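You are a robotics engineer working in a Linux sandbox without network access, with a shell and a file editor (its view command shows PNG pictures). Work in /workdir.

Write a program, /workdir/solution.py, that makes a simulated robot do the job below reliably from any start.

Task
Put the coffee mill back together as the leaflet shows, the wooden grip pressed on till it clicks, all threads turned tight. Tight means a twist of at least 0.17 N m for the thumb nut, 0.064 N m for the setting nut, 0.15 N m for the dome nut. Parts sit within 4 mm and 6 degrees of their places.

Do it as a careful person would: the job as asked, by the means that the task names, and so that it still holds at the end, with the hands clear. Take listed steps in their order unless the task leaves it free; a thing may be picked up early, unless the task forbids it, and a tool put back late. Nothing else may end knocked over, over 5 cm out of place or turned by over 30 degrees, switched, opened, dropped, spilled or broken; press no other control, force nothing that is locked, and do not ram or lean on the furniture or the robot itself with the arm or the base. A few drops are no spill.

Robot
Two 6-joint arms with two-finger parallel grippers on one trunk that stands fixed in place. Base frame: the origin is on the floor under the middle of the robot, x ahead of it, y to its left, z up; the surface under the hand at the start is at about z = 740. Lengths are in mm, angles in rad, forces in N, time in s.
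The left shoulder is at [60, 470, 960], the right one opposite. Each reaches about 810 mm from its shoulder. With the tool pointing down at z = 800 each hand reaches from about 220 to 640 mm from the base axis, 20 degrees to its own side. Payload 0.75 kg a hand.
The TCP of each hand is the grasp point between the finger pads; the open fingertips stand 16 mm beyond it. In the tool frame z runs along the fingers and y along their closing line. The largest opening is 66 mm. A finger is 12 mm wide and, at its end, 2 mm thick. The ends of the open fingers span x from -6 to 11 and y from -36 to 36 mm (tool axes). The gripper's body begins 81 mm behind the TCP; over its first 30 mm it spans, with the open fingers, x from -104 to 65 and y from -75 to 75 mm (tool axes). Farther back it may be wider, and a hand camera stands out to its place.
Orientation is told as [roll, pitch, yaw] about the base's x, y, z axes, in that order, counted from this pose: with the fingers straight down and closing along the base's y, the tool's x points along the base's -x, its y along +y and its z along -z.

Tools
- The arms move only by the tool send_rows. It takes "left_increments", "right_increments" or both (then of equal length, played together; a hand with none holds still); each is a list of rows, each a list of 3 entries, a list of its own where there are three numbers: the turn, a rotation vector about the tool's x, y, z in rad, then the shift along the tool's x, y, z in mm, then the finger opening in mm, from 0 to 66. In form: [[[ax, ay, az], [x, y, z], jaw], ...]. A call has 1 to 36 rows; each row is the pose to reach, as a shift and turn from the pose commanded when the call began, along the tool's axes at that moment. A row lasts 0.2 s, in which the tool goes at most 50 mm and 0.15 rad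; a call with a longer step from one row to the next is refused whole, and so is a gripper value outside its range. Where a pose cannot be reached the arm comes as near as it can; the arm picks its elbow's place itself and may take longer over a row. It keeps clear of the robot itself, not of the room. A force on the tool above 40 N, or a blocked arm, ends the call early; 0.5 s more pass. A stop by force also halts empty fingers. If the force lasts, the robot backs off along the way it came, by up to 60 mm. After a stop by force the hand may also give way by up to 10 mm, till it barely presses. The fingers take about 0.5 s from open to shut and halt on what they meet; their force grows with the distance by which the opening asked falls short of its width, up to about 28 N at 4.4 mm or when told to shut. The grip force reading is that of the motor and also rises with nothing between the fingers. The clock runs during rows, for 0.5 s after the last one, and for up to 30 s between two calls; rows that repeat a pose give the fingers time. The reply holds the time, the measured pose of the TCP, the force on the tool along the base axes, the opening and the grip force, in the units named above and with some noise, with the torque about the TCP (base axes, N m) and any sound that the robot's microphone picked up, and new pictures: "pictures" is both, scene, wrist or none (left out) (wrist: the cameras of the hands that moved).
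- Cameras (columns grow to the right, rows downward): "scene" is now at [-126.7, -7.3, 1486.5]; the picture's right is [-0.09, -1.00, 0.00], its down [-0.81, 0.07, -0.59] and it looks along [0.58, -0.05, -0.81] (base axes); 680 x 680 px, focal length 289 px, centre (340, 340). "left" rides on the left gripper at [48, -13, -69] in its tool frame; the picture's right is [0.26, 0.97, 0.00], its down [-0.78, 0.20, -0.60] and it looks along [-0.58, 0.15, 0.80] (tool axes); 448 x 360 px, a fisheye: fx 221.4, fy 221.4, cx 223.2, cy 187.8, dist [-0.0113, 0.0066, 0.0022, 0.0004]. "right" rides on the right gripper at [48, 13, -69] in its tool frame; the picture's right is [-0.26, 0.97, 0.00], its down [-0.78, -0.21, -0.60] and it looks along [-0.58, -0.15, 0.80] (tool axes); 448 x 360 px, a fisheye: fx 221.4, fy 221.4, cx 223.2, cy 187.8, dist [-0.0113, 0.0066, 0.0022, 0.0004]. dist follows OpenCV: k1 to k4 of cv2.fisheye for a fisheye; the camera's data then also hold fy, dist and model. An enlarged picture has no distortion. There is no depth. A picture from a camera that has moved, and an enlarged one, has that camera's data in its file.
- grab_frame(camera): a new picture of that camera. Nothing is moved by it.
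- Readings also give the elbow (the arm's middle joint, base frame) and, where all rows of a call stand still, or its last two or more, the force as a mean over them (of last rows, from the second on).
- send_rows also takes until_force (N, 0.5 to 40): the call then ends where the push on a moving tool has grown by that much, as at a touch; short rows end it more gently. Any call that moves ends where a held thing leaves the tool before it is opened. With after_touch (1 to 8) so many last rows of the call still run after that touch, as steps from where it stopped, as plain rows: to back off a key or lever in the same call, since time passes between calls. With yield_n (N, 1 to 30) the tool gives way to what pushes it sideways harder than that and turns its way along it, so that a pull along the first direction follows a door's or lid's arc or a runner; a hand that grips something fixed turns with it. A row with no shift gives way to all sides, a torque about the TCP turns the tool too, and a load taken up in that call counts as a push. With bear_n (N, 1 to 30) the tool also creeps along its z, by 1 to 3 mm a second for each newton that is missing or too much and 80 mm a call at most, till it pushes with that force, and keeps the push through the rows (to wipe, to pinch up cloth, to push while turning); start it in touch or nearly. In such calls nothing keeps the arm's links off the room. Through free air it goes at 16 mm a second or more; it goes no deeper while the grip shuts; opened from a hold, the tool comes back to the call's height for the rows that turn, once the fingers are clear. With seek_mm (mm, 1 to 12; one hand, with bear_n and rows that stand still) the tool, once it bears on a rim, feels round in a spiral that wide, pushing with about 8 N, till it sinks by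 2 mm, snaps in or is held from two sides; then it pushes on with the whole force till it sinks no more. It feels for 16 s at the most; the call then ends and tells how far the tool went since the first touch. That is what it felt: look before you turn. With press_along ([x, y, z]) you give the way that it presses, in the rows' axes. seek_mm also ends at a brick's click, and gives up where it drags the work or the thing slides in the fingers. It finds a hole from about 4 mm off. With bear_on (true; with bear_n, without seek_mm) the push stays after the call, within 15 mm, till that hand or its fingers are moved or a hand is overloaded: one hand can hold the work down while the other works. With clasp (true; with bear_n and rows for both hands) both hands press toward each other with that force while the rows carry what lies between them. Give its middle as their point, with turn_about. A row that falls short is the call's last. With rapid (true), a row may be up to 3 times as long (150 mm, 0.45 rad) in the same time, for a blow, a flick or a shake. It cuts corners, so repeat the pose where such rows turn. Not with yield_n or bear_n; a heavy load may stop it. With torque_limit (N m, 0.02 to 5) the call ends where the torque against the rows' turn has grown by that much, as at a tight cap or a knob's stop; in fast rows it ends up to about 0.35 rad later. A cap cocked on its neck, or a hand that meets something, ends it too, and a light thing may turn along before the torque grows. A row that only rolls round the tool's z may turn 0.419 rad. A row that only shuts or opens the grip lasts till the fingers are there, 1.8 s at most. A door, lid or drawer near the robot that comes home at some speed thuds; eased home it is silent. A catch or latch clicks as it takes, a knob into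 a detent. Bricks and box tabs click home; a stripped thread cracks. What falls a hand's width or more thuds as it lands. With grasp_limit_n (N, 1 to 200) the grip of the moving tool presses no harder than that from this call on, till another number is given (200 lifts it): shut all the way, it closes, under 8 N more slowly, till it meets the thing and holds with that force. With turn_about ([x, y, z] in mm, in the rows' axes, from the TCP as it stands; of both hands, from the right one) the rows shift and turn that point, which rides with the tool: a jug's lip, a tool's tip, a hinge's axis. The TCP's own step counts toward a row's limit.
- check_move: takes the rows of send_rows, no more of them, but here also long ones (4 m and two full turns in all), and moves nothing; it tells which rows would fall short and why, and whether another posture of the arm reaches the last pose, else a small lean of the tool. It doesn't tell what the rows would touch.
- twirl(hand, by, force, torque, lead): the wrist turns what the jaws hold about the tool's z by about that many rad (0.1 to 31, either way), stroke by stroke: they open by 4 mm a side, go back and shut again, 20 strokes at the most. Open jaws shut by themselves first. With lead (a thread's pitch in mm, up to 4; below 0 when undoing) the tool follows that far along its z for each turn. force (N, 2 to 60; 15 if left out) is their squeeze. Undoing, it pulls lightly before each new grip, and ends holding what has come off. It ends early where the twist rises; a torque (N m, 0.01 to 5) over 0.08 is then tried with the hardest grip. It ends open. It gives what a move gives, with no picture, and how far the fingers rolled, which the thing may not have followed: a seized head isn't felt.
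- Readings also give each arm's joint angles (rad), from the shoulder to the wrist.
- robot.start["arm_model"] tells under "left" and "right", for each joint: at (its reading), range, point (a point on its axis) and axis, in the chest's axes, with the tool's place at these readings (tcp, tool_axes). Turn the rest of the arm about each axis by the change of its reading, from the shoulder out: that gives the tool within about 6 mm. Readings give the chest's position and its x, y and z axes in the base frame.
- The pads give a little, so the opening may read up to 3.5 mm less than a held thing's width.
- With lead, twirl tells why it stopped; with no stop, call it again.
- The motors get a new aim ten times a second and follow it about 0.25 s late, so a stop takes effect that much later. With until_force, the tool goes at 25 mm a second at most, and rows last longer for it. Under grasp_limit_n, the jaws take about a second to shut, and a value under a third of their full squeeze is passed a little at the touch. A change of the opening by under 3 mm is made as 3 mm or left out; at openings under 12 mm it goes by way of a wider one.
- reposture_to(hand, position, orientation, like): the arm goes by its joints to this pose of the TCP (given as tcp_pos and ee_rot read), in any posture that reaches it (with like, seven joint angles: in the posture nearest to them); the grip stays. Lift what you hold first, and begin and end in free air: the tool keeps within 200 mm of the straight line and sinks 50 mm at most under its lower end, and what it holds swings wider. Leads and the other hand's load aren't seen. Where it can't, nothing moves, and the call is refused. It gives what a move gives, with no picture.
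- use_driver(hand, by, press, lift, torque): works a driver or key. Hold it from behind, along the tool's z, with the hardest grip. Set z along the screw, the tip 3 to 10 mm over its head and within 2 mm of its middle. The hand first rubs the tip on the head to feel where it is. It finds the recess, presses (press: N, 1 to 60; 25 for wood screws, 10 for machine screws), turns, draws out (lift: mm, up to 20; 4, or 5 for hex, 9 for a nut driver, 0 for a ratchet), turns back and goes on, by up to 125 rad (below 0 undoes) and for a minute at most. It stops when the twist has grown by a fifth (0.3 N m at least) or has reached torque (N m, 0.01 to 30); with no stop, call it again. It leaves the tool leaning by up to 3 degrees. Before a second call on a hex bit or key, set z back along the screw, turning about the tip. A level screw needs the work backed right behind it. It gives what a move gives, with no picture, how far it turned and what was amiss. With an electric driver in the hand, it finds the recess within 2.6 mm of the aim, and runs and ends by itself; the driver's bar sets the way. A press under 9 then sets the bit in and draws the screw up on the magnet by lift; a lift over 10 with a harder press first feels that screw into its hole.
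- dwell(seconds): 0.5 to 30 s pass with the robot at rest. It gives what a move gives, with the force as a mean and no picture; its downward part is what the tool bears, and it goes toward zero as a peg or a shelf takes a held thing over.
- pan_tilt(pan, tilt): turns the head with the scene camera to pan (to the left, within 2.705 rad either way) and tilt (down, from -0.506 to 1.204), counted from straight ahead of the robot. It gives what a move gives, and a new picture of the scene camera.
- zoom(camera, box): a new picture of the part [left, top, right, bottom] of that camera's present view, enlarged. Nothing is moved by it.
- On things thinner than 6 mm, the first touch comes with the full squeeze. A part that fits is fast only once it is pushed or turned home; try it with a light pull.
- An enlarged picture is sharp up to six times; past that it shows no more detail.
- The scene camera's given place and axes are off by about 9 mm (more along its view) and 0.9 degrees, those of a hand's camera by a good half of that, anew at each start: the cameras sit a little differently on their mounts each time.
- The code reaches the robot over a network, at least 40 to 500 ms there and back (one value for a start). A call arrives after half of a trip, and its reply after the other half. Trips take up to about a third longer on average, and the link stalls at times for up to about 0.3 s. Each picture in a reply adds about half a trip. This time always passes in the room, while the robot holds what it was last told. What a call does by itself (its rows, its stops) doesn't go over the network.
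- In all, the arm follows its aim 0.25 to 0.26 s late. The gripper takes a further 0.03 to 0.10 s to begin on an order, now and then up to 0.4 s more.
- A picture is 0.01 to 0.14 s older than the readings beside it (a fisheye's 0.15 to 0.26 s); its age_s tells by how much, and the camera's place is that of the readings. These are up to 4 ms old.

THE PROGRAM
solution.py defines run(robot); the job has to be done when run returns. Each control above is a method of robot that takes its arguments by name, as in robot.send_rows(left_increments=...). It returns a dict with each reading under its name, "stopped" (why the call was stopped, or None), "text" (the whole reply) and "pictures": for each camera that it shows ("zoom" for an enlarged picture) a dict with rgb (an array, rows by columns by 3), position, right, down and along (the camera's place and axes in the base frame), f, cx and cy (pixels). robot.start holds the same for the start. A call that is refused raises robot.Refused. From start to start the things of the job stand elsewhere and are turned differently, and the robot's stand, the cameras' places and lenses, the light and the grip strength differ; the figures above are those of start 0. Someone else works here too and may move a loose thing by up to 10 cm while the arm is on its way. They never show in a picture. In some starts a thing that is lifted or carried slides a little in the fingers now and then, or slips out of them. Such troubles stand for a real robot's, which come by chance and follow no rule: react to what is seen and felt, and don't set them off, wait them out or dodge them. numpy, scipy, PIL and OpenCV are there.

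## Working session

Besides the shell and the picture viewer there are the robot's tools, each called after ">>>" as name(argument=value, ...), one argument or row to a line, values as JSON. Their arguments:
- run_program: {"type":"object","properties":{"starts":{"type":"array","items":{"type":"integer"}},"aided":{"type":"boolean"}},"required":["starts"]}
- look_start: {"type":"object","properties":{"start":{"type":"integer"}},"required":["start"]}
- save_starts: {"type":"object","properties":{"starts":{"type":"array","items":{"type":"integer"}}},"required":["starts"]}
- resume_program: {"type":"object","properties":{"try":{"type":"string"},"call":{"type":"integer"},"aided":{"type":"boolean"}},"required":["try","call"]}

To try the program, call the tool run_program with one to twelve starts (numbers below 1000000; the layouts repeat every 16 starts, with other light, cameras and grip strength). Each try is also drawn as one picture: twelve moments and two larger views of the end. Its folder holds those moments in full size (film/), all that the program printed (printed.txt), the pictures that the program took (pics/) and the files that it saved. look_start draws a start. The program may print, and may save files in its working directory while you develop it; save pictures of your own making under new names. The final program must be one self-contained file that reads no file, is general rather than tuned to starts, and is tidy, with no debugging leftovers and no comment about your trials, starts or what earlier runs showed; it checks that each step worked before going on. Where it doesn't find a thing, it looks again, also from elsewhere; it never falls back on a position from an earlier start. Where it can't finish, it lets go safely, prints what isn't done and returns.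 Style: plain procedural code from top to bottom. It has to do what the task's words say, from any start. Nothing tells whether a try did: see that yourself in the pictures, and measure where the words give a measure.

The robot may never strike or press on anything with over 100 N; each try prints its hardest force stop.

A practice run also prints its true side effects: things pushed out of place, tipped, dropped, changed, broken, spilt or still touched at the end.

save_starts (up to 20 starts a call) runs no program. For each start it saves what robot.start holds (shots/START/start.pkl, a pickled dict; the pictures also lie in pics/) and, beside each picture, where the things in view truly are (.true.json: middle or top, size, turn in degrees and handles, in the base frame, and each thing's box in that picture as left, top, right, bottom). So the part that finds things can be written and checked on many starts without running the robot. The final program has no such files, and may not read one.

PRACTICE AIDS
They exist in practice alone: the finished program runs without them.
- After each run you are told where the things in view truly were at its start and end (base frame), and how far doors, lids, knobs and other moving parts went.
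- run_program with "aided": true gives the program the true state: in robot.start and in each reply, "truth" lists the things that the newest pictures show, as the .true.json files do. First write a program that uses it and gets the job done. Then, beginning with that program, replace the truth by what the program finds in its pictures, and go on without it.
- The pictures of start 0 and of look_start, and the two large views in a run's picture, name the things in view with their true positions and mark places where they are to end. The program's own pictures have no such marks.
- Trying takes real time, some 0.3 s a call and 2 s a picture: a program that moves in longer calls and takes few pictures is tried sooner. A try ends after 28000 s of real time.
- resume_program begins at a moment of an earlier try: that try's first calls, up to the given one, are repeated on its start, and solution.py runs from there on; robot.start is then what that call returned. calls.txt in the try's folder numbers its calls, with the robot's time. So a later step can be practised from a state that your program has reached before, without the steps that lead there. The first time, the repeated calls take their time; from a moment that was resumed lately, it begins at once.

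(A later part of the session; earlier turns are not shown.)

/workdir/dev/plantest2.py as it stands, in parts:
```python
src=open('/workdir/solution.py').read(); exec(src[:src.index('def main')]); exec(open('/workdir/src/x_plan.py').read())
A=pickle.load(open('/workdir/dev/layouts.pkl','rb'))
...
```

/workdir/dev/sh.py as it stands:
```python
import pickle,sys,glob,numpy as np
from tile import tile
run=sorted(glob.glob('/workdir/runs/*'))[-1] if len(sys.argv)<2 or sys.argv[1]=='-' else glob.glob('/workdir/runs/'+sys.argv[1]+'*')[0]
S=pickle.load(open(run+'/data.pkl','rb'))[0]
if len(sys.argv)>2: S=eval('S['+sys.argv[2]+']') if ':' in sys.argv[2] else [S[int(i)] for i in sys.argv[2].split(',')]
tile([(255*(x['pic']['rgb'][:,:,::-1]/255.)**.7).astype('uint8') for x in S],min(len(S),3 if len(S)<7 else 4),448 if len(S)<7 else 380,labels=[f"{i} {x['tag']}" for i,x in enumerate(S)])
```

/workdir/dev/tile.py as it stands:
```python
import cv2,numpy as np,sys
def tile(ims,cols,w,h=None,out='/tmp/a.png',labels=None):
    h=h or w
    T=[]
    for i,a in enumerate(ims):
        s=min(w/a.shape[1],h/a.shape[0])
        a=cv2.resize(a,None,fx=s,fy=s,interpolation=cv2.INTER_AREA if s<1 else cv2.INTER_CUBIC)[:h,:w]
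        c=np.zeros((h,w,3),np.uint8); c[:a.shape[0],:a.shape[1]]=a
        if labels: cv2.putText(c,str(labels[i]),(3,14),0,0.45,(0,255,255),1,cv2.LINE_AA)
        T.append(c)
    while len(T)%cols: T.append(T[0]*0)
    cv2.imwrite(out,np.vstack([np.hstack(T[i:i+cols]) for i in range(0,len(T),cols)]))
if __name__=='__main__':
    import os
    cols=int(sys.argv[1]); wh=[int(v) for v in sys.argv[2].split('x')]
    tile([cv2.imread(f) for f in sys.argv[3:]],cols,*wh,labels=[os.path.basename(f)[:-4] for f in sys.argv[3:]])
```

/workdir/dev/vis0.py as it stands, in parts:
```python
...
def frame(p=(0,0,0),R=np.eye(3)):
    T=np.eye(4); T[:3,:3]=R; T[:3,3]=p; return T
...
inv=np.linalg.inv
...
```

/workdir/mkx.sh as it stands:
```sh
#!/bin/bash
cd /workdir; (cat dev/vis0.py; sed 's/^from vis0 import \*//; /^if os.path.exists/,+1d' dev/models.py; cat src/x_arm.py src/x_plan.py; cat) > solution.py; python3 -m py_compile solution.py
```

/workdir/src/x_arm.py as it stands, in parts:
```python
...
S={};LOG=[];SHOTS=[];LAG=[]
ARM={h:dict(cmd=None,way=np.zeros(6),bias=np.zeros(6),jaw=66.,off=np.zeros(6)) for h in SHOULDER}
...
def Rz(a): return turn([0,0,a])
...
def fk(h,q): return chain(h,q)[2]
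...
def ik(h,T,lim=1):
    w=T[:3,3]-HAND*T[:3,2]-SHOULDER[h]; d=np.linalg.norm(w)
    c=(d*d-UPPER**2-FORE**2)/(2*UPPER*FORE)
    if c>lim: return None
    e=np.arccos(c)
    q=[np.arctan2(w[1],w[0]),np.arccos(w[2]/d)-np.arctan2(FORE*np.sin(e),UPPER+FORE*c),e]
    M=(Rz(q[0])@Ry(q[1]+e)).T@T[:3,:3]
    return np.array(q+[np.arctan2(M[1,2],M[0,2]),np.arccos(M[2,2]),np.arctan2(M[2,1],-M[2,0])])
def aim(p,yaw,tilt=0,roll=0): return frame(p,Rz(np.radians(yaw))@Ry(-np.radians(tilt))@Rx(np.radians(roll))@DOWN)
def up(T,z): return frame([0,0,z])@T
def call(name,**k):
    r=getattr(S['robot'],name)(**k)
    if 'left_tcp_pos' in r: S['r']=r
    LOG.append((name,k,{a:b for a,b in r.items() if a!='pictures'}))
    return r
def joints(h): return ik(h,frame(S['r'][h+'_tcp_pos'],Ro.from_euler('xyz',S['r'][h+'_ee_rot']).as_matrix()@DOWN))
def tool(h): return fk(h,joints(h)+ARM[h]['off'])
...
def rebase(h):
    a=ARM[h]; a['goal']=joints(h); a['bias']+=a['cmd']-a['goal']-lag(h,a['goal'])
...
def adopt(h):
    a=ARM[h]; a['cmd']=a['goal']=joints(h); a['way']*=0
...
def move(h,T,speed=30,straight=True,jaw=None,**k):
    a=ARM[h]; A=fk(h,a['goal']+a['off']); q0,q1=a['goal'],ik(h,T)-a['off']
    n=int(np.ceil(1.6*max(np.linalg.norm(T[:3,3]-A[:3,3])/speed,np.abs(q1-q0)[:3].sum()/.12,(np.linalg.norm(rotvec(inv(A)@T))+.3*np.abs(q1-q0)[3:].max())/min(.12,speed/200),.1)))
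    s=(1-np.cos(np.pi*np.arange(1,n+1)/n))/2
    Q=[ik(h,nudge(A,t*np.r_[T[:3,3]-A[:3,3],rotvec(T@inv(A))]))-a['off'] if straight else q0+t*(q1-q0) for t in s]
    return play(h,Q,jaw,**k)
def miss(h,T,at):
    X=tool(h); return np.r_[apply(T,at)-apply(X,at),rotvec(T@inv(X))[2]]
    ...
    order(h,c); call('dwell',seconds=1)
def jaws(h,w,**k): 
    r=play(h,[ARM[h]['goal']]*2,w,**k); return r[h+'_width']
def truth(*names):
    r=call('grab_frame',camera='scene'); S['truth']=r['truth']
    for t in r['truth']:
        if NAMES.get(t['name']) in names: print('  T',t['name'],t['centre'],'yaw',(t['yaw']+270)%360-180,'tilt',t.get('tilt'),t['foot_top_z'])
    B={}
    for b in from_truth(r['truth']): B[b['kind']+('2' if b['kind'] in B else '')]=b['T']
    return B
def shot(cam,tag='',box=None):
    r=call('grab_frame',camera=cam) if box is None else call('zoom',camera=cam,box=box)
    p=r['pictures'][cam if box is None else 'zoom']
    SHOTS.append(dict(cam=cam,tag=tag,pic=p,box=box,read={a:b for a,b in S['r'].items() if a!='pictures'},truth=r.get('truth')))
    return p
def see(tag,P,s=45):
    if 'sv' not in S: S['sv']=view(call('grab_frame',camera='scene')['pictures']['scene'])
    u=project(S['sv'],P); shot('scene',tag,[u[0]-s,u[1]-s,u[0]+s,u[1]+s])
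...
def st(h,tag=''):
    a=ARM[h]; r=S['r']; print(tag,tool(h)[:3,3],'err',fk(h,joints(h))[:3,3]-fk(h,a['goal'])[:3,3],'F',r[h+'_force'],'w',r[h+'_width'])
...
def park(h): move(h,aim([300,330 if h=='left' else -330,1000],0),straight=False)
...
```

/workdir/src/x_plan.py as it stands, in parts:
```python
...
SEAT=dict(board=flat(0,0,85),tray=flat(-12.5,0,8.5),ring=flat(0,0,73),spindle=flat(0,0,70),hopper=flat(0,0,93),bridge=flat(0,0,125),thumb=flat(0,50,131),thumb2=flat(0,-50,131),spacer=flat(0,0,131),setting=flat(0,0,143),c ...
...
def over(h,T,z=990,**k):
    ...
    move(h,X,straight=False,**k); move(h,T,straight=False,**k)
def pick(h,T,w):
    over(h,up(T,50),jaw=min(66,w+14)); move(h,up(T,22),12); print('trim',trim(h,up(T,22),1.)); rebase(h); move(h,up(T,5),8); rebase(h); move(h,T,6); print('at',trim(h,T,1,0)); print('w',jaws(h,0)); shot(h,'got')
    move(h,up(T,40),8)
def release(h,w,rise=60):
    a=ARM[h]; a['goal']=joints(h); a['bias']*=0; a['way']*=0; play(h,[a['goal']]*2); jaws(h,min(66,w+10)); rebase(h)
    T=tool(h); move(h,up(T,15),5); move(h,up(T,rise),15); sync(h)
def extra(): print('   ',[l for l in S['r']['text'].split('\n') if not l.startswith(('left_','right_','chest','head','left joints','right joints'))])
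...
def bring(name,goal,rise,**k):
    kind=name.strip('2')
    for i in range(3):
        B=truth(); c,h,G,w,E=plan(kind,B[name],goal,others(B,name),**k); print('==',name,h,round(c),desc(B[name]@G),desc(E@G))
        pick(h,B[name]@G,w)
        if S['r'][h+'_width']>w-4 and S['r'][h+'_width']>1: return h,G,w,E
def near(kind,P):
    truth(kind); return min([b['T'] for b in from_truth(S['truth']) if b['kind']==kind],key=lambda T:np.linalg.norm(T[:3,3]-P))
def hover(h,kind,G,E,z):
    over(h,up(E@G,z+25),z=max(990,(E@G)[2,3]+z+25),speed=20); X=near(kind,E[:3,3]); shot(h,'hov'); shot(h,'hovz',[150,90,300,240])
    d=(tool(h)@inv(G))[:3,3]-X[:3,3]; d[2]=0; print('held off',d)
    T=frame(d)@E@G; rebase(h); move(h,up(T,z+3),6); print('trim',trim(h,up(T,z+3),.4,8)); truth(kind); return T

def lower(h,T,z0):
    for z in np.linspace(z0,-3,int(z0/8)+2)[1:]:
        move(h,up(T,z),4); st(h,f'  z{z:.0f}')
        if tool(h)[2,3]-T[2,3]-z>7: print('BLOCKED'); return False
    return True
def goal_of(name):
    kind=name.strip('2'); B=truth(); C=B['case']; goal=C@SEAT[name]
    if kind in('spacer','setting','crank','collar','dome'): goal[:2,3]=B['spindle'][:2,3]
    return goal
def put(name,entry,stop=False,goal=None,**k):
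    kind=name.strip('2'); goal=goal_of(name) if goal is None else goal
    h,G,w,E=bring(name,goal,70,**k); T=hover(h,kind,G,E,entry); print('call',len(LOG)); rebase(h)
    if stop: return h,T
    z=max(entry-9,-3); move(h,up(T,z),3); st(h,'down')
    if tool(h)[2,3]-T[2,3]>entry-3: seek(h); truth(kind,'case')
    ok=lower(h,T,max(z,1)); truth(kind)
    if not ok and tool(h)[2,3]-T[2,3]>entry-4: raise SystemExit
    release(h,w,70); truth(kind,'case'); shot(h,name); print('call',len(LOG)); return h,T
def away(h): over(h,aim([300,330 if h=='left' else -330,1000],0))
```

```bash
cd /workdir/dev && cat > fine4.py <<'E'
from models import *
exec(open('../src/x_arm.py').read())
D,L,_=pickle.load(open('../runs/022_start9/data.pkl','rb'))
c=D[24][1]; R=Rz(c[0]); p0=fk('right',D[24][2])[:3,3]; a0=np.delete(D[24][3],2)
LL=[l for l in L if l[0]=='reposture_to'][2:]
for i in list(range(19,26))+list(range(50,72)):
    d=D[i]; print(i,(d[1]-c)*1000,(np.delete(d[3],2)-a0)*1000,(fk('right',d[2])[:3,3]-p0)@R,round(LL[i][2]['t']-LL[i-1][2]['t'],1),LL[i][2]['right_elbow'],LL[i][2]['chest position'],LL[i][2]['left_tcp_pos'])
E
python3 fine4.py
```

```text
19 [0. 0. 0. 2. 0. 0.] [ 0.  0. -2.  0.  0.  0.] [ 0.3  0.3 -0. ] 0.8 [151.1, -267.0, 1170.2] [-0.0, -0.1, 959.9] [301.1, 329.9, 999.1]
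20 [ 0.  0.  0. -2.  0.  0.] [ 0.  0. -2.  0.  0.  0.] [0.3 0.3 0.1] 0.8 [151.1, -267.0, 1170.2] [-0.0, -0.1, 959.9] [301.1, 329.9, 999.2]
21 [0. 0. 0. 6. 0. 0.] [ 0.  0.  0.  4. -2.  0.] [ 0.6  0.6 -0.2] 0.9 [151.1, -267.0, 1170.2] [-0.0, -0.1, 959.9] [301.1, 329.9, 999.2]
22 [0. 0. 0. 0. 0. 0.] [0. 0. 0. 7. 5. 0.] [-1.   1.5 -0.2] 0.8 [151.1, -267.0, 1170.2] [-0.0, -0.1, 959.9] [301.0, 329.9, 999.2]
23 [ 0.  0.  0. -6.  0.  0.] [0. 0. 0. 0. 0. 0.] [0. 0. 0.] 0.8 [151.1, -267.0, 1170.2] [-0.0, -0.1, 959.9] [301.1, 329.9, 999.2]
24 [0. 0. 0. 0. 0. 0.] [0. 0. 0. 0. 0. 0.] [0. 0. 0.] 0.8 [151.1, -267.0, 1170.2] [-0.0, -0.1, 959.9] [301.0, 329.9, 999.2]
25 [0. 0. 0. 0. 1. 0.] [0. 0. 0. 0. 0. 0.] [-0.1 -0.   0. ] 0.9 [151.1, -267.0, 1170.2] [-0.0, -0.1, 959.9] [301.0, 329.9, 999.2]
50 [0.  3.5 0.  0.  0.  0. ] [ 0. -4.  1.  2.  0.  0.] [-0.3  1.1  1. ] 0.8 [150.0, -267.0, 1170.0] [-0.0, -0.1, 959.9] [301.0, 329.9, 999.3]
51 [0. 7. 0. 0. 0. 0.] [ 0. -4.  1.  2. -4.  0.] [0.4 0.9 0.9] 0.8 [150.0, -267.0, 1170.0] [-0.0, -0.1, 959.9] [301.0, 329.9, 999.4]
52 [ 0.  10.5  0.   0.   0.   0. ] [ 0. -4.  1. -1. -2.  0.] [-0.4  0.4  0.8] 0.8 [150.0, -267.0, 1170.0] [-0.0, -0.1, 959.9] [301.0, 329.9, 999.4]
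53 [ 0. 14.  0.  0.  0.  0.] [ 0. -4.  1.  2.  0.  0.] [-0.5  0.7  0.7] 0.9 [150.0, -267.0, 1170.0] [-0.0, -0.1, 959.9] [301.0, 329.9, 999.4]
54 [ 0. 14.  0.  0.  0.  0.] [ 0. -4.  1.  2.  0.  0.] [-0.5  0.7  0.6] 0.8 [150.0, -267.0, 1170.0] [-0.0, -0.1, 959.9] [301.0, 329.9, 999.4]
55 [0. 7. 0. 0. 0. 0.] [ 0. -4.  1.  0. -2.  0.] [-0.4  0.7  0.5] 0.8 [150.0, -267.0, 1170.0] [-0.0, -0.1, 959.9] [301.0, 329.9, 999.4]
56 [0. 0. 0. 0. 0. 0.] [ 0. -4.  1.  0.  5.  0.] [-1.4  0.5  0.5] 0.8 [150.0, -267.0, 1170.0] [-0.0, -0.1, 959.9] [301.0, 329.9, 999.4]
57 [ 0.  -3.5  0.   0.   0.   0. ] [ 0. -4.  1.  0.  2.  0.] [-0.9  0.5  0.6] 0.8 [150.0, -267.0, 1170.0] [-0.0, -0.1, 959.9] [301.0, 329.9, 999.4]
58 [ 0. -7.  0.  0.  0.  0.] [ 0. -4.  1.  0.  2.  0.] [-0.6  0.7  0.5] 0.9 [150.0, -267.0, 1170.0] [-0.0, -0.1, 959.9] [301.0, 329.9, 999.4]
59 [  0.  -10.5   0.    0.    0.    0. ] [ 0. -4.  1.  0.  3.  0.] [-1.1  0.7  0.7] 0.8 [150.0, -267.0, 1170.0] [-0.0, -0.1, 959.9] [301.0, 329.9, 999.4]
60 [  0. -14.   0.   0.   0.   0.] [ 0. -4.  1.  0.  7.  0.] [-1.4  0.8  1.1] 0.8 [150.0, -267.0, 1170.0] [-0.0, -0.1, 959.9] [301.0, 329.9, 999.4]
61 [  0. -14.   0.   0.   0.   0.] [ 0. -4. -2.  0. 10.  0.] [-1.7  0.7  2.4] 0.8 [149.9, -266.9, 1171.0] [-0.0, -0.1, 959.9] [301.0, 329.9, 999.4]
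62 [0. 0. 0. 0. 0. 0.] [ 0. -4. -2.  0.  2.  0.] [-0.   0.5  2.2] 0.8 [149.9, -266.9, 1171.0] [-0.0, -0.1, 959.9] [301.0, 329.9, 999.4]
63 [ 0. 14.  0.  0.  0.  0.] [ 0. -4. -2.  4.  0.  0.] [0.5 1.  2.1] 0.9 [150.0, -267.1, 1170.0] [-0.0, -0.1, 959.9] [301.0, 329.9, 999.4]
64 [0. 0. 0. 0. 0. 0.] [ 0. -4. -2.  2.  0.  0.] [0.5 0.7 2. ] 0.8 [150.0, -267.1, 1170.0] [-0.0, -0.1, 959.9] [301.0, 329.9, 999.4]
65 [  0. -14.   0.   0.   0.   0.] [ 0. -6. -2.  2.  0.  0.] [0.5 0.7 3. ] 0.8 [149.9, -267.9, 1171.2] [-0.0, -0.1, 959.9] [301.0, 329.9, 999.4]
66 [0. 0. 0. 0. 0. 0.] [ 0. -7. -2.  2.  0.  0.] [0.5 0.4 3.2] 0.9 [149.9, -267.9, 1171.2] [-0.0, -0.1, 959.9] [301.0, 329.9, 999.4]
67 [0. 7. 0. 0. 0. 0.] [ 0. -7. -2. -1.  0.  0.] [0.2 0.1 3.2] 0.8 [149.9, -267.9, 1171.2] [-0.0, -0.1, 959.9] [301.0, 329.9, 999.4]
68 [ 0. -7.  0.  0.  0.  0.] [ 0. -7.  0.  0. -2.  0.] [0.6 0.4 2.9] 0.8 [149.9, -267.9, 1171.2] [-0.0, -0.1, 959.9] [301.0, 329.9, 999.4]
69 [0. 7. 0. 0. 0. 0.] [ 0. -7.  0.  2.  2.  0.] [-0.4  0.8  3. ] 0.9 [149.9, -267.9, 1171.2] [-0.0, -0.1, 959.9] [301.0, 329.9, 999.4]
70 [ 0. -7.  0.  0.  0.  0.] [ 0. -7.  0.  2.  3.  0.] [-0.5  0.8  3. ] 0.8 [149.9, -267.9, 1171.2] [-0.0, -0.1, 959.9] [301.0, 329.9, 999.4]
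71 [ 0. 21.  0.  0.  0.  0.] [0. 1. 0. 2. 0. 0.] [ 0.   0.4 -0.9] 0.9 [151.1, -266.1, 1169.0] [-0.0, -0.1, 959.9] [301.0, 329.9, 999.4]
```

```bash
cd /workdir && ./mkx.sh <<'E'
def shift(h,d,n=1):
    a=ARM[h]; C=fk(h,a['cmd']); a['cmd']=ik(h,frame(d)@C)
    call('send_rows',**{h+'_increments':[[[0,0,0],list(d@C[:3,:3]*(i+1)/n),float(a['jaw'])] for i in range(n)]})
def main():
    np.set_printoptions(precision=1); rng=np.random.default_rng(1)
    h='right'; park('left'); move(h,aim([280,0,1000],40),straight=False); at=(0,0,10)
    for i in range(16):
        mode='ABCD'[i//4]
        T=aim([rng.uniform(240,300),rng.uniform(-40,10),rng.uniform(880,940)],rng.uniform(0,90),rng.choice([0,0,24])); ARM[h]['goal']=joints(h); move(h,up(T,40),straight=False); R=Rz(joints(h)[0]); E=[]
        err=lambda:-miss(h,T,at)[:3]@R
        if mode in 'AB':
            move(h,up(T,12),5,relax=False)
            for j in range(16):
                e=err(); E.append(e); u=(ARM[h]['cmd'][0]-joints(h)[0])*500
                shift(h,R@[np.clip(-.3*e[0],-.25,.25),-.6*e[1]-3*np.clip(e[1]/.6,-1,1)-u,-.7 if mode=='A' else -1.5])
        elif mode=='C':
            o=np.zeros(3)
            for j in range(8):
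                move(h,frame(R@(o+[0,4,10]))@T,5,relax=False); move(h,frame(R@o)@T,3,relax=False); e=err(); E.append(e); o-=e/(j+1)**.7
        else:
            move(h,T,5,relax=False); e=err()
            for j in range(8):
                shift(h,R@([0,10,25]-e/(j or 1)**.7),3); shift(h,R@[0,-10,-25],8); e=err(); E.append(e)
        E=np.array(E); print(mode,'r',E[:,0],'t',E[:,1],'z',E[1:,2].std().round(1))
E
```

```text
(no output)
```

>>> run_program(
  starts=[9],
  aided=true,
)

```text
start 9: the program ran to its end; ended at 430 s after 289 calls; force stops 0; side effects: none; picture: runs/024_start9/film.png
truly, at the start (base frame, mm): mill case middle [648.0, -47.0, 812.0], turned -96.0 degrees; grounds tray middle [482.0, 36.0, 757.0], turned -108.0 degrees; top board middle [643.0, 123.0, 754.0], turned -80.0 degrees; burr ring middle [573.0, -170.0, 752.0], turned -111.0 degrees; burr spindle middle [566.0, -247.0, 797.0], turned -126.0 degrees; red hopper middle [679.0, -197.0, 756.0], turned -91.0 degrees; iron bridge middle [411.0, -118.0, 753.0], turned -78.0 degrees; white spacer middle [441.0, 122.0, 746.0], turned -88.0 degrees; mill crank middle [358.0, -128.0, 761.0], turned -78.0 degrees; brass collar middle [517.0, -272.0, 744.0], turned -97.0 degrees; thumb nut middle [371.0, 39.0, 746.0], turned -59.0 degrees; thumb nut middle [438.0, 173.0, 746.0], turned -93.0 degrees; setting nut middle [540.0, 234.0, 745.0], turned -55.0 degrees; dome nut middle [446.0, -229.0, 749.0], turned -98.0 degrees; wooden grip middle [543.0, -333.0, 759.0], turned -68.0 degrees; red wound bobbin middle [390.0, -810.0, 746.0], turned -90.0 degrees
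truly, at the end (base frame, mm): mill case middle [648.0, -47.0, 812.0], turned -96.0 degrees; grounds tray middle [482.0, 36.0, 757.0], turned -108.0 degrees; top board middle [643.0, 123.0, 754.0], turned -80.0 degrees; burr ring middle [573.0, -170.0, 752.0], turned -111.0 degrees; burr spindle middle [566.0, -247.0, 797.0], turned -126.0 degrees; red hopper middle [679.0, -197.0, 756.0], turned -91.0 degrees; iron bridge middle [411.0, -118.0, 753.0], turned -78.0 degrees; white spacer middle [441.0, 122.0, 746.0], turned -88.0 degrees; mill crank middle [358.0, -128.0, 761.0], turned -78.0 degrees; brass collar middle [517.0, -272.0, 744.0], turned -97.0 degrees; thumb nut middle [371.0, 39.0, 746.0], turned -59.0 degrees; thumb nut middle [438.0, 173.0, 746.0], turned -93.0 degrees; setting nut middle [540.0, 234.0, 745.0], turned -55.0 degrees; dome nut middle [446.0, -229.0, 749.0], turned -98.0 degrees; wooden grip middle [543.0, -333.0, 759.0], turned -68.0 degrees; bridge rest middle [385.0, -123.0, 745.0], turned -78.0 degrees
A r [-0.4 -0.7 -0.1 -0.  -0.  -0.1 -0.2  0.4  0.2  0.1  0.4  0.5  0.8  0.8  0.2  0.2] t [-1.  -0.7 -0.6 -0.6 -0.6 -0.5 -0.5 -0.5 -0.4 -0.3 -0.3 -0.2 -0.4 -0.4  0.   0. ] z 2.9
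A r [-0.3 -0.4 -0.4  0.5 -0.4  0.2  0.1  0.2 -0.4 -0.2  0.2  0.2  0.4  0.2  0.7  0.6] t [-0.7 -0.4 -0.3 -0.4 -0.1 -0.2 -0.2 -0.2 -0.2 -0.1 -0.1 -0.1 -0.1 -0.  -0.1 -0.2] z 3.1
A r [-0.7 -0.4 -0.6 -0.9 -0.9 -1.  -0.5 -0.2  0.6  0.8  0.7  1.3  0.9  0.7  0.2 -0.1] t [-1.8 -1.6 -1.2 -0.8 -0.   0.1  0.2  0.2  0.  -0.   0.1  0.   0.2 -0.1 -0.2 -0.2] z 2.9
A r [ 0.2  0.5  0.1 -0.1 -0.6 -0.6 -0.4 -0.5 -0.  -0.  -0.1  0.4  0.3  0.1  0.1  0.2] t [-3.  -2.5 -2.3 -2.1 -1.9 -1.4 -0.9 -0.4 -0.1  0.  -0.   0.1  0.   0.3  0.3  0.3] z 3.0
B r [ 0.   0.2  0.9  0.3 -0.3  0.  -0.2 -0.  -0.   0.3  0.4  0.3  0.1 -0.   0.2  0.2] t [0.9 0.7 0.8 0.6 0.5 0.3 0.4 0.2 0.2 0.2 0.3 0.2 0.1 0.2 0.2 0.1] z 6.0
B r [ 0.  -0.5 -0.2 -0.4 -0.6 -0.2  0.  -0.2  0.6  0.7  0.7  0.6  0.5  0.1 -1.1 -0.6] t [ 0.7  0.8  0.8  0.6  0.4  0.2  0.   0.2  0.   0.1  0.1  0.   0.1  0.1  0.  -0.2] z 6.4
B r [ 0.3  0.1 -0.  -0.1  0.5 -0.8 -0.7  0.3  1.1  0.3 -0.5 -0.2  0.6  0.  -0.2  0.6] t [-0.2 -0.2 -0.1 -0.2 -0.3 -0.2 -0.1 -0.4 -0.2 -0.4 -0.3 -0.3 -0.2 -0.3 -0.2 -0.1] z 6.5
B r [-0.2 -0.1 -0.   0.1 -0.2  0.  -0.5 -0.8  0.2  1.2  0.2  0.4 -0.  -0.8  0.   0. ] t [ 0.2 -0.   0.1  0.1  0.  -0.  -0.1 -0.1 -0.7 -0.1  0.1  0.1  0.1 -0.   0.2  0.3] z 6.7
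C r [ 0.   0.2  0.6 -0.7  1.1 -0.4  0.   0. ] t [ 0.5  0.4  1.   0.2 -0.7 -1.1  0.6 -0. ] z 0.9
C r [ 0.8 -0.3 -1.5 -0.7 -0.4  1.9  0.1  0.6] t [ 1.2  0.5 -0.2 -0.4 -0.5 -0.1  0.6  0. ] z 0.8
C r [ 0.5  0.1  0.5 -0.5 -1.   1.1 -0.7  0.2] t [ 1.1  0.8 -0.4 -0.1  0.1  0.1 -1.5  0.9] z 0.8
C r [ 0.9 -0.4 -1.   0.8 -1.1  0.4 -0.7  0.2] t [ 1.1  0.4 -0.2  0.2 -0.2  0.5  1.  -0.4] z 0.5
D r [-0.1  0.3 -0.4 -0.7  0.4  0.9 -1.3  0. ] t [ 4.2 -0.3 -0.7 -1.1  0.1 -0.1  0.1 -0.7] z 0.6
D r [ 0.9 -0.2 -0.8 -0.5 -0.8  0.9 -0.2 -0.6] t [ 3.6  1.1  0.1  0.8  2.1 -0.9  0.4 -0.6] z 0.7
D r [-1.   1.6  1.3 -0.5 -0.2 -0.   0.1  0.1] t [ 4.2  1.4  0.7 -0.2 -0.7  0.4 -0.7  0.8] z 0.5
D r [ 0.2 -2.3  1.   0.  -0.5 -0.  -0.1  0.7] t [ 2.6  0.9 -1.7 -0.1 -0.7 -0.7  0.9 -0.8] z 1.8
```

```bash
cd /workdir
python3 - <<'E'
s=open('/workdir/src/x_arm.py').read()
a=s.index("BENT=np"); b=s.index("def jaws(")
s=s[:a]+'''def shift(h,d,n=1,**k):
    a=ARM[h]; C=fk(h,a['cmd']); a['cmd']=ik(h,frame(d)@C)
    r=call('send_rows',**{h+'_increments':[[[0,0,0],list(np.array(d)@C[:3,:3]*(i+1)/n),float(a['jaw'])] for i in range(n)]},**k)
    if r['stopped']: print('STOP',r['stopped']); adopt(h)
    a['goal']=joints(h)
def glide(h,T,depth,at=(0,0,10),step=1.2,give=4.5):
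    R=Rz(joints(h)[0]); E=[]
    for j in range(80):
        e=-miss(h,T,at)[:3]@R; E.append(np.r_[e,S['r'][h+'_force'][2]]); u=(ARM[h]['cmd'][0]-joints(h)[0])*500
        late=max([e[2]-E[i][2]+step*(j-i) for i in range(max(0,j-int(give/step)-3),j+1)])
        if e[2]<-depth or (late>give and e[2]<4): break
        shift(h,R@[np.clip(-.3*e[0],-.2,.2)*step,-.6*e[1]-3*np.clip(e[1]/.6,-1,1)-u,-step])
    E=np.array(E)[-12:].T; print(' r',E[0],'\\n t',E[1],'\\n z',E[2],'\\n F',E[3]); return e[2]<-depth
def trim(h,T,*a):
    d=miss(h,T,(0,0,10))
    if np.abs(d[:3]).max()>1.5: rebase(h); move(h,T,5); d=miss(h,T,(0,0,10))
    return -d[:3]
'''+s[b:]
open('/workdir/src/x_arm.py','w').write(s)
s=open('/workdir/src/x_plan.py').read()
a=s.index("def pick("); b=s.index("def release(")
s=s[:a]+'''def pick(h,T,w):
    over(h,up(T,40),jaw=min(66,w+14)); move(h,up(T,5),8); rebase(h); move(h,T,6); print('at',trim(h,T),'w',jaws(h,0)); shot(h,'got')
    move(h,up(T,40),8)
'''+s[b:]
a=s.index("def hover(")
s=s[:a]+'''def hover(h,kind,G,E,z):
    over(h,up(E@G,z+30),z=max(990,(E@G)[2,3]+z+30),speed=20); X=near(kind,E[:3,3]); shot(h,'hovz',[130,70,320,260])
    d=(tool(h)@inv(G))[:3,3]-X[:3,3]; d[2]=0; print('held off',d); rebase(h)
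    return frame(d)@E@G
def goal_of(name):
    kind=name.strip('2'); B=truth(); C=B['case']; goal=C@SEAT[name]
    if kind in('spacer','setting','crank','collar','dome','bridge'): goal[:2,3]=B['spindle'][:2,3]
    if kind in('spindle','hopper'): goal[:2,3]=B['ring'][:2,3]
    if kind=='ring': goal[:2,3]=B['board'][:2,3]
    return goal
def peck(h,T,kind,depth=3):
    for o in[(0,0),(.8,0),(-.8,0),(0,.8),(0,-.8),(.8,.8),(-.8,-.8),(-.8,.8),(.8,-.8)]:
        X=frame([*o,0])@T; move(h,up(X,9),4,relax=False)
        if glide(h,X,depth): return X
        move(h,up(X,18),5); truth(kind,'spindle')
    raise SystemExit
def put(name,entry,stop=False,goal=None,depth=None,**k):
    kind=name.strip('2'); goal=goal_of(name) if goal is None else goal
    h,G,w,E=bring(name,goal,70,**k); T=up(hover(h,kind,G,E,entry),entry); print('call',len(LOG))
    if stop: return h,T
    T=peck(h,T,kind); glide(h,T,entry-1 if depth is None else depth,step=2.5,give=6); truth(kind)
    release(h,w,70); truth(kind,'case'); shot(h,name); print('call',len(LOG)); return h,T
def away(h): over(h,aim([300,330 if h=='left' else -330,1000],0))
'''
open('/workdir/src/x_plan.py','w').write(s)
E
./mkx.sh <<'E'
def main():
    put('ring',20,drop=4.5,depth=13); put('spindle',28); put('hopper',5); put('bridge',58); away('right'); see('x',[265,0,850],50)
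E
```

```text
(no output)
```

>>> resume_program(
  try="015_start9",
  call=81,
  aided=true,
)

```text
start 9: the program ran to its end; ended at 435 s after 202 calls; force stops 0; side effects: none; picture: runs/025_start9/film.png
truly, at the start (base frame, mm): mill case middle [648.0, -47.0, 812.0], turned -96.0 degrees; grounds tray middle [482.0, 36.0, 757.0], turned -108.0 degrees; top board middle [643.0, 123.0, 754.0], turned -80.0 degrees; burr ring middle [573.0, -170.0, 752.0], turned -111.0 degrees; burr spindle middle [566.0, -247.0, 797.0], turned -126.0 degrees; red hopper middle [679.0, -197.0, 756.0], turned -91.0 degrees; iron bridge middle [411.0, -118.0, 753.0], turned -78.0 degrees; white spacer middle [441.0, 122.0, 746.0], turned -88.0 degrees; mill crank middle [358.0, -128.0, 761.0], turned -78.0 degrees; brass collar middle [517.0, -272.0, 744.0], turned -97.0 degrees; thumb nut middle [371.0, 39.0, 746.0], turned -59.0 degrees; thumb nut middle [438.0, 173.0, 746.0], turned -93.0 degrees; setting nut middle [540.0, 234.0, 745.0], turned -55.0 degrees; dome nut middle [446.0, -229.0, 749.0], turned -98.0 degrees; wooden grip middle [543.0, -333.0, 759.0], turned -68.0 degrees; red wound bobbin middle [390.0, -810.0, 746.0], turned -90.0 degrees
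truly, at the end (base frame, mm): mill case middle [267.0, 3.0, 812.0], turned 1.0 degrees; grounds tray middle [353.0, 118.0, 757.0], turned -141.0 degrees; top board middle [266.0, 4.0, 829.0], turned -179.0 degrees; burr ring middle [265.0, 3.0, 837.0], turned 32.0 degrees; burr spindle middle [270.0, 5.0, 867.0], turned -90.0 degrees; red hopper middle [262.0, 5.0, 849.0], turned 15.0 degrees; iron bridge middle [270.0, 5.0, 887.0], turned -180.0 degrees; white spacer middle [441.0, 122.0, 746.0], turned -88.0 degrees; mill crank middle [358.0, -128.0, 761.0], turned -78.0 degrees; brass collar middle [517.0, -272.0, 744.0], turned -97.0 degrees; thumb nut middle [365.0, 39.0, 746.0], turned -34.0 degrees; thumb nut middle [438.0, 173.0, 746.0], turned -93.0 degrees; setting nut middle [540.0, 234.0, 745.0], turned -55.0 degrees; dome nut middle [446.0, -229.0, 749.0], turned -98.0 degrees; wooden grip middle [543.0, -333.0, 759.0], turned -68.0 degrees; blue xylophone bar middle [445.0, 440.0, 745.0], turned -92.0 degrees
yaw 123.0 tilt 25 [811.0, 863.0]
  T mill case [267.0, 3.0, 812.0] yaw 91.0 tilt 0 [740.0, 884.0]
  T burr ring [267.0, 4.0, 837.0] yaw 123.0 tilt 24 [811.0, 863.0]
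call 65
== spindle right 16 az24/t0 az61/t0
at [-0.1  1.   0.8] w 6.5
  T burr spindle [269.0, 5.0, 931.0] yaw 1.0 tilt 1 [874.0, 988.0]
held off [ 1.4 -0.4  0. ]
call 82
 r [-0.4 -0.5 -0.9 -0.5 -0.1 -0.   0.1  0.2] 
 t [4.6 2.7 2.  1.7 1.2 1.1 0.6 0.2] 
 z [ 4.5  3.4  1.8  1.3 -0.2 -0.7 -2.  -3.7] 
 F [-0.5  0.7  2.1  0.   0.6  1.3  1.2  0.2]
 r [ 0.2 -0.6  0.1 -0.1  0.4  0.3 -0.   0.2  0.5  0.1 -0.2] 
 t [ 0.2  0.3  0.  -0.3 -0.9 -1.  -1.1 -1.4 -1.6 -1.9 -1.9] 
 z [ -3.7  -7.1  -8.2 -10.7 -13.2 -15.7 -18.9 -20.1 -21.5 -25.8 -27.6] 
 F [0.2 0.7 1.4 0.6 2.3 1.6 1.3 1.6 1.9 0.8 0.2]
  T burr spindle [269.0, 4.0, 870.0] yaw 1.0 tilt 1 [813.0, 927.0]
  T mill case [267.0, 3.0, 812.0] yaw 91.0 tilt 0 [740.0, 884.0]
  T burr spindle [270.0, 4.0, 867.0] yaw 1.0 tilt 0 [810.0, 923.0]
call 108
== hopper right 33 az-61/t27 az46/t27
at [-0.1 -0.2  0.6] w 1.9
  T red hopper [266.0, 4.0, 886.0] yaw 107.0 tilt 1 [869.0, 903.0]
held off [ 0.6 -0.3  0. ]
call 125
 r [-0.4 -0.6 -0.5 -1.1 -1.2 -1.  -1.2 -1.3 -1.  -0.9] 
 t [-0.6 -0.2 -0.2  0.1  0.7  0.7  0.5  0.5  0.4  0.3] 
 z [ 8.4  7.6  6.6  4.2  2.8  2.5  1.5  1.3 -2.8 -5. ] 
 F [2.  0.7 1.  1.6 1.1 1.9 3.2 3.2 0.4 0.1]
 r [-0.9] 
 t [0.3] 
 z [-5.] 
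 F [0.1]
  T red hopper [264.0, 3.0, 851.0] yaw 107.0 tilt 0 [835.0, 867.0]
  T mill case [267.0, 3.0, 812.0] yaw 91.0 tilt 0 [740.0, 884.0]
  T red hopper [262.0, 5.0, 849.0] yaw 105.0 tilt 0 [833.0, 865.0]
call 143
== bridge right 57 az-258/t0 az1/t0
at [1.1 0.8 0.2] w 17.5
  T iron bridge [269.0, 4.0, 956.0] yaw -89.0 tilt 1 [952.0, 959.0]
held off [ 3.2 -0.3  0. ]
call 160
 r [-0.3 -0.4 -0.4 -0.5 -0.6 -0.9 -0.1  0.1  0.4  0.3 -0.  -0. ] 
 t [ 0.5  0.4  0.4  0.  -0.   0.1 -0.  -0.1 -0.1 -0.  -0.1 -0.1] 
 z [10.6  8.8  7.6  5.1  4.2  2.3  1.6 -0.5 -0.8 -2.1 -2.9 -3.1] 
 F [ 1.6  0.9  0.7  1.2  0.6 -0.3  1.6  1.2  0.5  1.2  1.4  0.4]
 r [ 0.3  1.   0.4 -0.9 -0.7  0.  -0.2  0.1 -0.1  0.6  0.7  0.8] 
 t [-0.2 -0.2 -0.2 -0.6 -0.1 -0.3 -0.5 -0.2 -0.2 -0.5 -0.6 -0.6] 
 z [-21.3 -23.6 -25.6 -29.2 -30.3 -33.6 -35.6 -38.2 -39.9 -41.3 -41.4 -41.4] 
 F [ 1.9  0.8  1.3  0.   0.5  1.7  1.1  1.1  1.4  3.7 10.2 12.1]
  T iron bridge [270.0, 5.0, 887.0] yaw -90.0 tilt 1 [884.0, 890.0]
  T mill case [267.0, 3.0, 812.0] yaw 91.0 tilt 0 [740.0, 884.0]
  T iron bridge [270.0, 5.0, 887.0] yaw -90.0 tilt 7 [882.0, 891.0]
call 198
```

```bash
cd /workdir && head -18 runs/025_start9/printed.txt; python3 dev/sh.py 025 3,6,9,11,12,13
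```

```text
== ring right 87 az-216/t-24 az1/t-24
at [ 0.3  0.8 -2.2] w 0.0
== ring right 100 az40/t24 az-179/t24
at [1.5 1.2 2.3] w 51.3
  T burr ring [266.0, 2.0, 876.0] yaw 121.0 tilt 0 [864.0, 889.0]
held off [ 1.4 -0.9  0. ]
call 29
 r [ 1.2  1.9 -0.5 -0.6 -0.9 -1.2 -1.2 -0.9 -0.9] 
 t [-0.3 -0.4 -0.2 -0.1 -0.1 -0.1 -0.1 -0.1 -0. ] 
 z [ 7.   6.7  1.6  1.5  1.1 -0.2 -0.2 -0.2 -0.2] 
 F [ 0.7 -0.3  0.2 -0.4  0.5  2.1  3.6  6.8  7.6]
  T burr ring [266.0, 4.0, 864.0] yaw 121.0 tilt 1 [851.0, 877.0]
  T burr spindle [566.0, -247.0, 797.0] yaw -36.0 tilt 0 [740.0, 853.0]
 r [ 0.5 -0.4 -0.1  0.2  0.7  0.7  0.5  0.4  0.5 -0.3 -0.6] 
 t [ 1.   0.6 -0.1 -0.3 -0.3 -0.3 -0.2 -0.1  0.1  1.5  1.8] 
 z [ 6.5  4.9  4.   2.9  2.2  1.5 -0.4 -0.7 -0.9 -2.7 -3.2] 
 F [0.6 1.  1.4 1.5 0.7 1.1 0.9 2.8 3.8 4.3 3.4]
 r [-0.6 -0.3  0.  -0.6 -0.8 -0.7 -0.6] 
```

View /tmp/a.png

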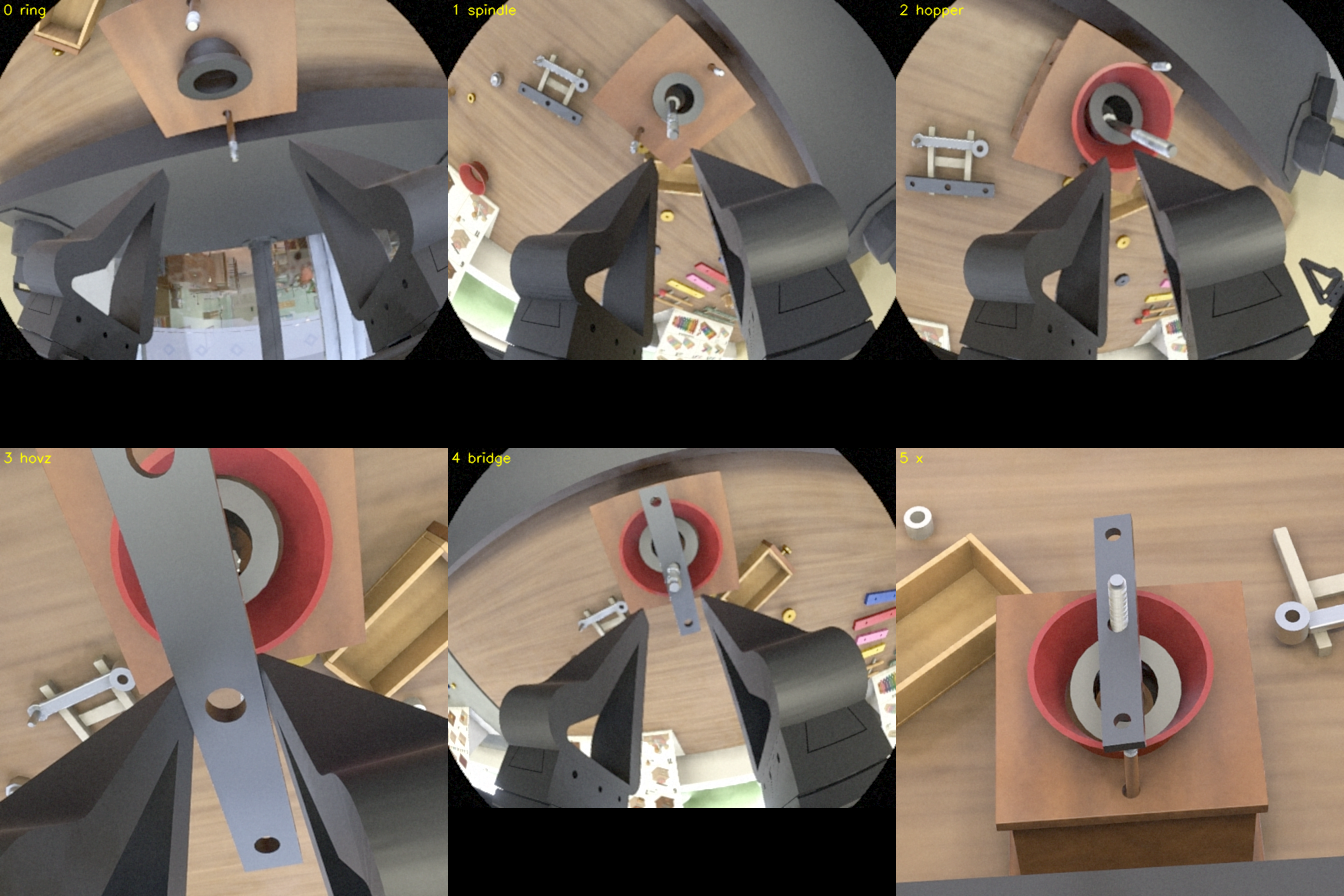

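```bash
cd /workdir && tail -18 runs/025_start9/calls.txt | head -8; ./mkx.sh <<'E'
def tw(h,n,**k):
    for i in range(n):
        r=call('twirl',hand=h,**k); extra(); st(h,'tw'); print(r[h+'_moment'],r[h+'_joint angles'])
        if r['stopped']: break
def main():
    h='right'; ARM[h]['jaw']=0; move(h,up(tool(h),16),4); B=truth('bridge'); d=(B['case']-B['bridge'])[:3,3]; d[2]=884-B['bridge'][2,3]; rebase(h)
    T=peck(h,frame(d)@tool(h),'bridge'); glide(h,T,18,step=2.5); release(h,18,70); truth('bridge','spindle','ring','hopper'); print('call',len(LOG))
    h,T=put('thumb',13,stop=True,upright=True,hands=['right']); move(h,up(T,9),4,relax=False); glide(h,T,6); truth('thumb'); print('call',len(LOG)); shot(h,'on',[130,70,320,260])
    tw(h,1,by=6.3,force=15,torque=.2,lead=2); truth('thumb','case'); shot(h,'tw',[130,70,320,260]); see('x',[265,0,850],50)
E
```

```text
266 412.9 s send_rows
267 413.7 s send_rows
268 414.5 s send_rows
269 415.3 s send_rows
270 416.1 s send_rows
271 417.0 s send_rows
272 417.1 s grab_frame
273 418.6 s send_rows
```

>>> resume_program(
  try="025_start9",
  call=268,
  aided=true,
)

```text
start 9: the program crashed; ended at 446 s after 34 calls; force stops 0; side effects: none; picture: runs/026_start9/film.png
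truly, at the start (base frame, mm): mill case middle [648.0, -47.0, 812.0], turned -96.0 degrees; grounds tray middle [482.0, 36.0, 757.0], turned -108.0 degrees; top board middle [643.0, 123.0, 754.0], turned -80.0 degrees; burr ring middle [573.0, -170.0, 752.0], turned -111.0 degrees; burr spindle middle [566.0, -247.0, 797.0], turned -126.0 degrees; red hopper middle [679.0, -197.0, 756.0], turned -91.0 degrees; iron bridge middle [411.0, -118.0, 753.0], turned -78.0 degrees; white spacer middle [441.0, 122.0, 746.0], turned -88.0 degrees; mill crank middle [358.0, -128.0, 761.0], turned -78.0 degrees; brass collar middle [517.0, -272.0, 744.0], turned -97.0 degrees; thumb nut middle [371.0, 39.0, 746.0], turned -59.0 degrees; thumb nut middle [438.0, 173.0, 746.0], turned -93.0 degrees; setting nut middle [540.0, 234.0, 745.0], turned -55.0 degrees; dome nut middle [446.0, -229.0, 749.0], turned -98.0 degrees; wooden grip middle [543.0, -333.0, 759.0], turned -68.0 degrees; red wound bobbin middle [390.0, -810.0, 746.0], turned -90.0 degrees
truly, at the end (base frame, mm): mill case middle [267.0, 3.0, 812.0], turned 1.0 degrees; grounds tray middle [353.0, 118.0, 757.0], turned -141.0 degrees; top board middle [266.0, 4.0, 829.0], turned -179.0 degrees; burr ring middle [265.0, 3.0, 837.0], turned 32.0 degrees; burr spindle middle [268.0, 3.0, 867.0], turned -90.0 degrees; red hopper middle [262.0, 5.0, 849.0], turned 15.0 degrees; iron bridge middle [267.0, 3.0, 868.0], turned -180.0 degrees; white spacer middle [441.0, 122.0, 746.0], turned -88.0 degrees; mill crank middle [358.0, -128.0, 761.0], turned -78.0 degrees; brass collar middle [517.0, -272.0, 744.0], turned -97.0 degrees; thumb nut middle [365.0, 39.0, 746.0], turned -34.0 degrees; thumb nut middle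 [438.0, 173.0, 746.0], turned -93.0 degrees; setting nut middle [540.0, 234.0, 745.0], turned -55.0 degrees; dome nut middle [446.0, -229.0, 749.0], turned -98.0 degrees; wooden grip middle [543.0, -333.0, 759.0], turned -68.0 degrees; bridge rest middle [385.0, -123.0, 745.0], turned -78.0 degrees
  T iron bridge [269.0, 3.0, 902.0] yaw -89.0 tilt 1 [898.0, 905.0]
 r [-0.3 -0.2  0.1  0.6  0.9  0.9  0.2  0.3 -0.2  0.4  0.  -0.5] 
 t [-0.8 -0.5 -0.3 -0.3 -0.3 -0.4 -0.2 -0.4 -0.  -0.2 -0.2 -0.3] 
 z [ 7.9  7.8  7.6  7.4  7.1  5.5  3.8  3.   1.7  0.4 -1.5 -3.2] 
 F [ 0.1  0.4  0.9  0.9 -0.6  1.4  0.7  0.9  1.4  1.7  1.2  1.6]
 r [-0.5  0.1  0.5  0.4  0.2 -0.3 -0.1  0.2  0.2] 
 t [-0.3 -0.3 -0.5 -0.3 -0.2 -0.4 -0.3 -0.2 -0.3] 
 z [ -3.2  -4.   -6.2  -8.  -10.5 -13.2 -15.9 -17.2 -18.9] 
 F [1.6 0.7 0.9 2.1 1.1 1.5 1.5 3.1 6.7]
  T burr ring [265.0, 3.0, 837.0] yaw 122.0 tilt 24 [811.0, 863.0]
  T burr spindle [268.0, 3.0, 867.0] yaw 0.0 tilt 2 [810.0, 924.0]
  T red hopper [262.0, 5.0, 849.0] yaw 105.0 tilt 0 [833.0, 865.0]
  T iron bridge [267.0, 3.0, 868.0] yaw -90.0 tilt 0 [865.0, 871.0]
call 32
Traceback (most recent call last):
  File "solution.py", line 287, in run
    try: main()
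         ~~~~^^
  File "solution.py", line 414, in main
    h,T=put('thumb',13,stop=True,upright=True,hands=['right']); move(h,up(T,9),4,relax=False); glide(h,T,6); truth('thumb'); print('call',len(LOG)); shot(h,'on',[130,70,320,260])
        ~~~^^^^^^^^^^^^^^^^^^^^^^^^^^^^^^^^^^^^^^^^^^^^^^^^^^^
  File "solution.py", line 402, in put
    h,G,w,E=bring(name,goal,70,**k); T=up(hover(h,kind,G,E,entry),entry); print('call',len(LOG))
            ~~~~~^^^^^^^^^^^^^^^^^^
  File "solution.py", line 379, in bring
    B=truth(); c,h,G,w,E=plan(kind,B[name],goal,others(B,name),**k); print('==',name,h,round(c),desc(B[name]@G),desc(E@G))
               ^^^^^^^^^
TypeError: cannot unpack non-iterable NoneType object
```

```bash
cd /workdir && cat >> src/x_plan.py <<'E'
def tw(h,n,**k):
    for i in range(n):
        r=call('twirl',hand=h,**k); extra(); st(h,'tw'); print(r[h+'_moment'],r[h+'_joint angles'])
        if r['stopped']: break
E
./mkx.sh <<'E'
def main():
    away('right')
    h,T=put('thumb',13,stop=True,upright=True,hands=['left']); move(h,up(T,9),4,relax=False); glide(h,T,6); truth('thumb'); print('call',len(LOG)); shot(h,'on',[130,70,320,260])
    tw(h,1,by=6.3,force=15,torque=.2,lead=2); truth('thumb','case'); shot(h,'tw',[130,70,320,260]); see('x',[265,0,850],50)
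E
```

```text
(no output)
```

>>> resume_program(
  try="026_start9",
  call=300,
  aided=true,
)

```text
start 9: the program crashed; ended at 459 s after 8 calls; force stops 0; side effects: none; picture: runs/027_start9/film.png
truly, at the start (base frame, mm): mill case middle [648.0, -47.0, 812.0], turned -96.0 degrees; grounds tray middle [482.0, 36.0, 757.0], turned -108.0 degrees; top board middle [643.0, 123.0, 754.0], turned -80.0 degrees; burr ring middle [573.0, -170.0, 752.0], turned -111.0 degrees; burr spindle middle [566.0, -247.0, 797.0], turned -126.0 degrees; red hopper middle [679.0, -197.0, 756.0], turned -91.0 degrees; iron bridge middle [411.0, -118.0, 753.0], turned -78.0 degrees; white spacer middle [441.0, 122.0, 746.0], turned -88.0 degrees; mill crank middle [358.0, -128.0, 761.0], turned -78.0 degrees; brass collar middle [517.0, -272.0, 744.0], turned -97.0 degrees; thumb nut middle [371.0, 39.0, 746.0], turned -59.0 degrees; thumb nut middle [438.0, 173.0, 746.0], turned -93.0 degrees; setting nut middle [540.0, 234.0, 745.0], turned -55.0 degrees; dome nut middle [446.0, -229.0, 749.0], turned -98.0 degrees; wooden grip middle [543.0, -333.0, 759.0], turned -68.0 degrees; red wound bobbin middle [390.0, -810.0, 746.0], turned -90.0 degrees
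truly, at the end (base frame, mm): mill case middle [267.0, 3.0, 812.0], turned 1.0 degrees; grounds tray middle [353.0, 118.0, 757.0], turned -141.0 degrees; top board middle [266.0, 4.0, 829.0], turned -179.0 degrees; burr ring middle [265.0, 3.0, 837.0], turned 32.0 degrees; burr spindle middle [268.0, 3.0, 867.0], turned -90.0 degrees; red hopper middle [262.0, 5.0, 849.0], turned 15.0 degrees; iron bridge middle [267.0, 3.0, 868.0], turned -180.0 degrees; white spacer middle [441.0, 122.0, 746.0], turned -88.0 degrees; mill crank middle [358.0, -128.0, 761.0], turned -78.0 degrees; brass collar middle [517.0, -272.0, 744.0], turned -97.0 degrees; thumb nut middle [365.0, 39.0, 746.0], turned -34.0 degrees; thumb nut middle [438.0, 173.0, 746.0], turned -93.0 degrees; setting nut middle [540.0, 234.0, 745.0], turned -55.0 degrees; dome nut middle [446.0, -229.0, 749.0], turned -98.0 degrees; wooden grip middle [543.0, -333.0, 759.0], turned -68.0 degrees; blue xylophone bar middle [445.0, 440.0, 745.0], turned -92.0 degrees
Traceback (most recent call last):
  File "solution.py", line 287, in run
    try: main()
         ~~~~^^
  File "solution.py", line 413, in main
    h,T=put('thumb',13,stop=True,upright=True,hands=['left']); move(h,up(T,9),4,relax=False); glide(h,T,6); truth('thumb'); print('call',len(LOG)); shot(h,'on',[130,70,320,260])
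        ~~~^^^^^^^^^^^^^^^^^^^^^^^^^^^^^^^^^^^^^^^^^^^^^^^^^^
  File "solution.py", line 402, in put
    h,G,w,E=bring(name,goal,70,**k); T=up(hover(h,kind,G,E,entry),entry); print('call',len(LOG))
            ~~~~~^^^^^^^^^^^^^^^^^^
  File "solution.py", line 379, in bring
    B=truth(); c,h,G,w,E=plan(kind,B[name],goal,others(B,name),**k); print('==',name,h,round(c),desc(B[name]@G),desc(E@G))
               ^^^^^^^^^
TypeError: cannot unpack non-iterable NoneType object
```

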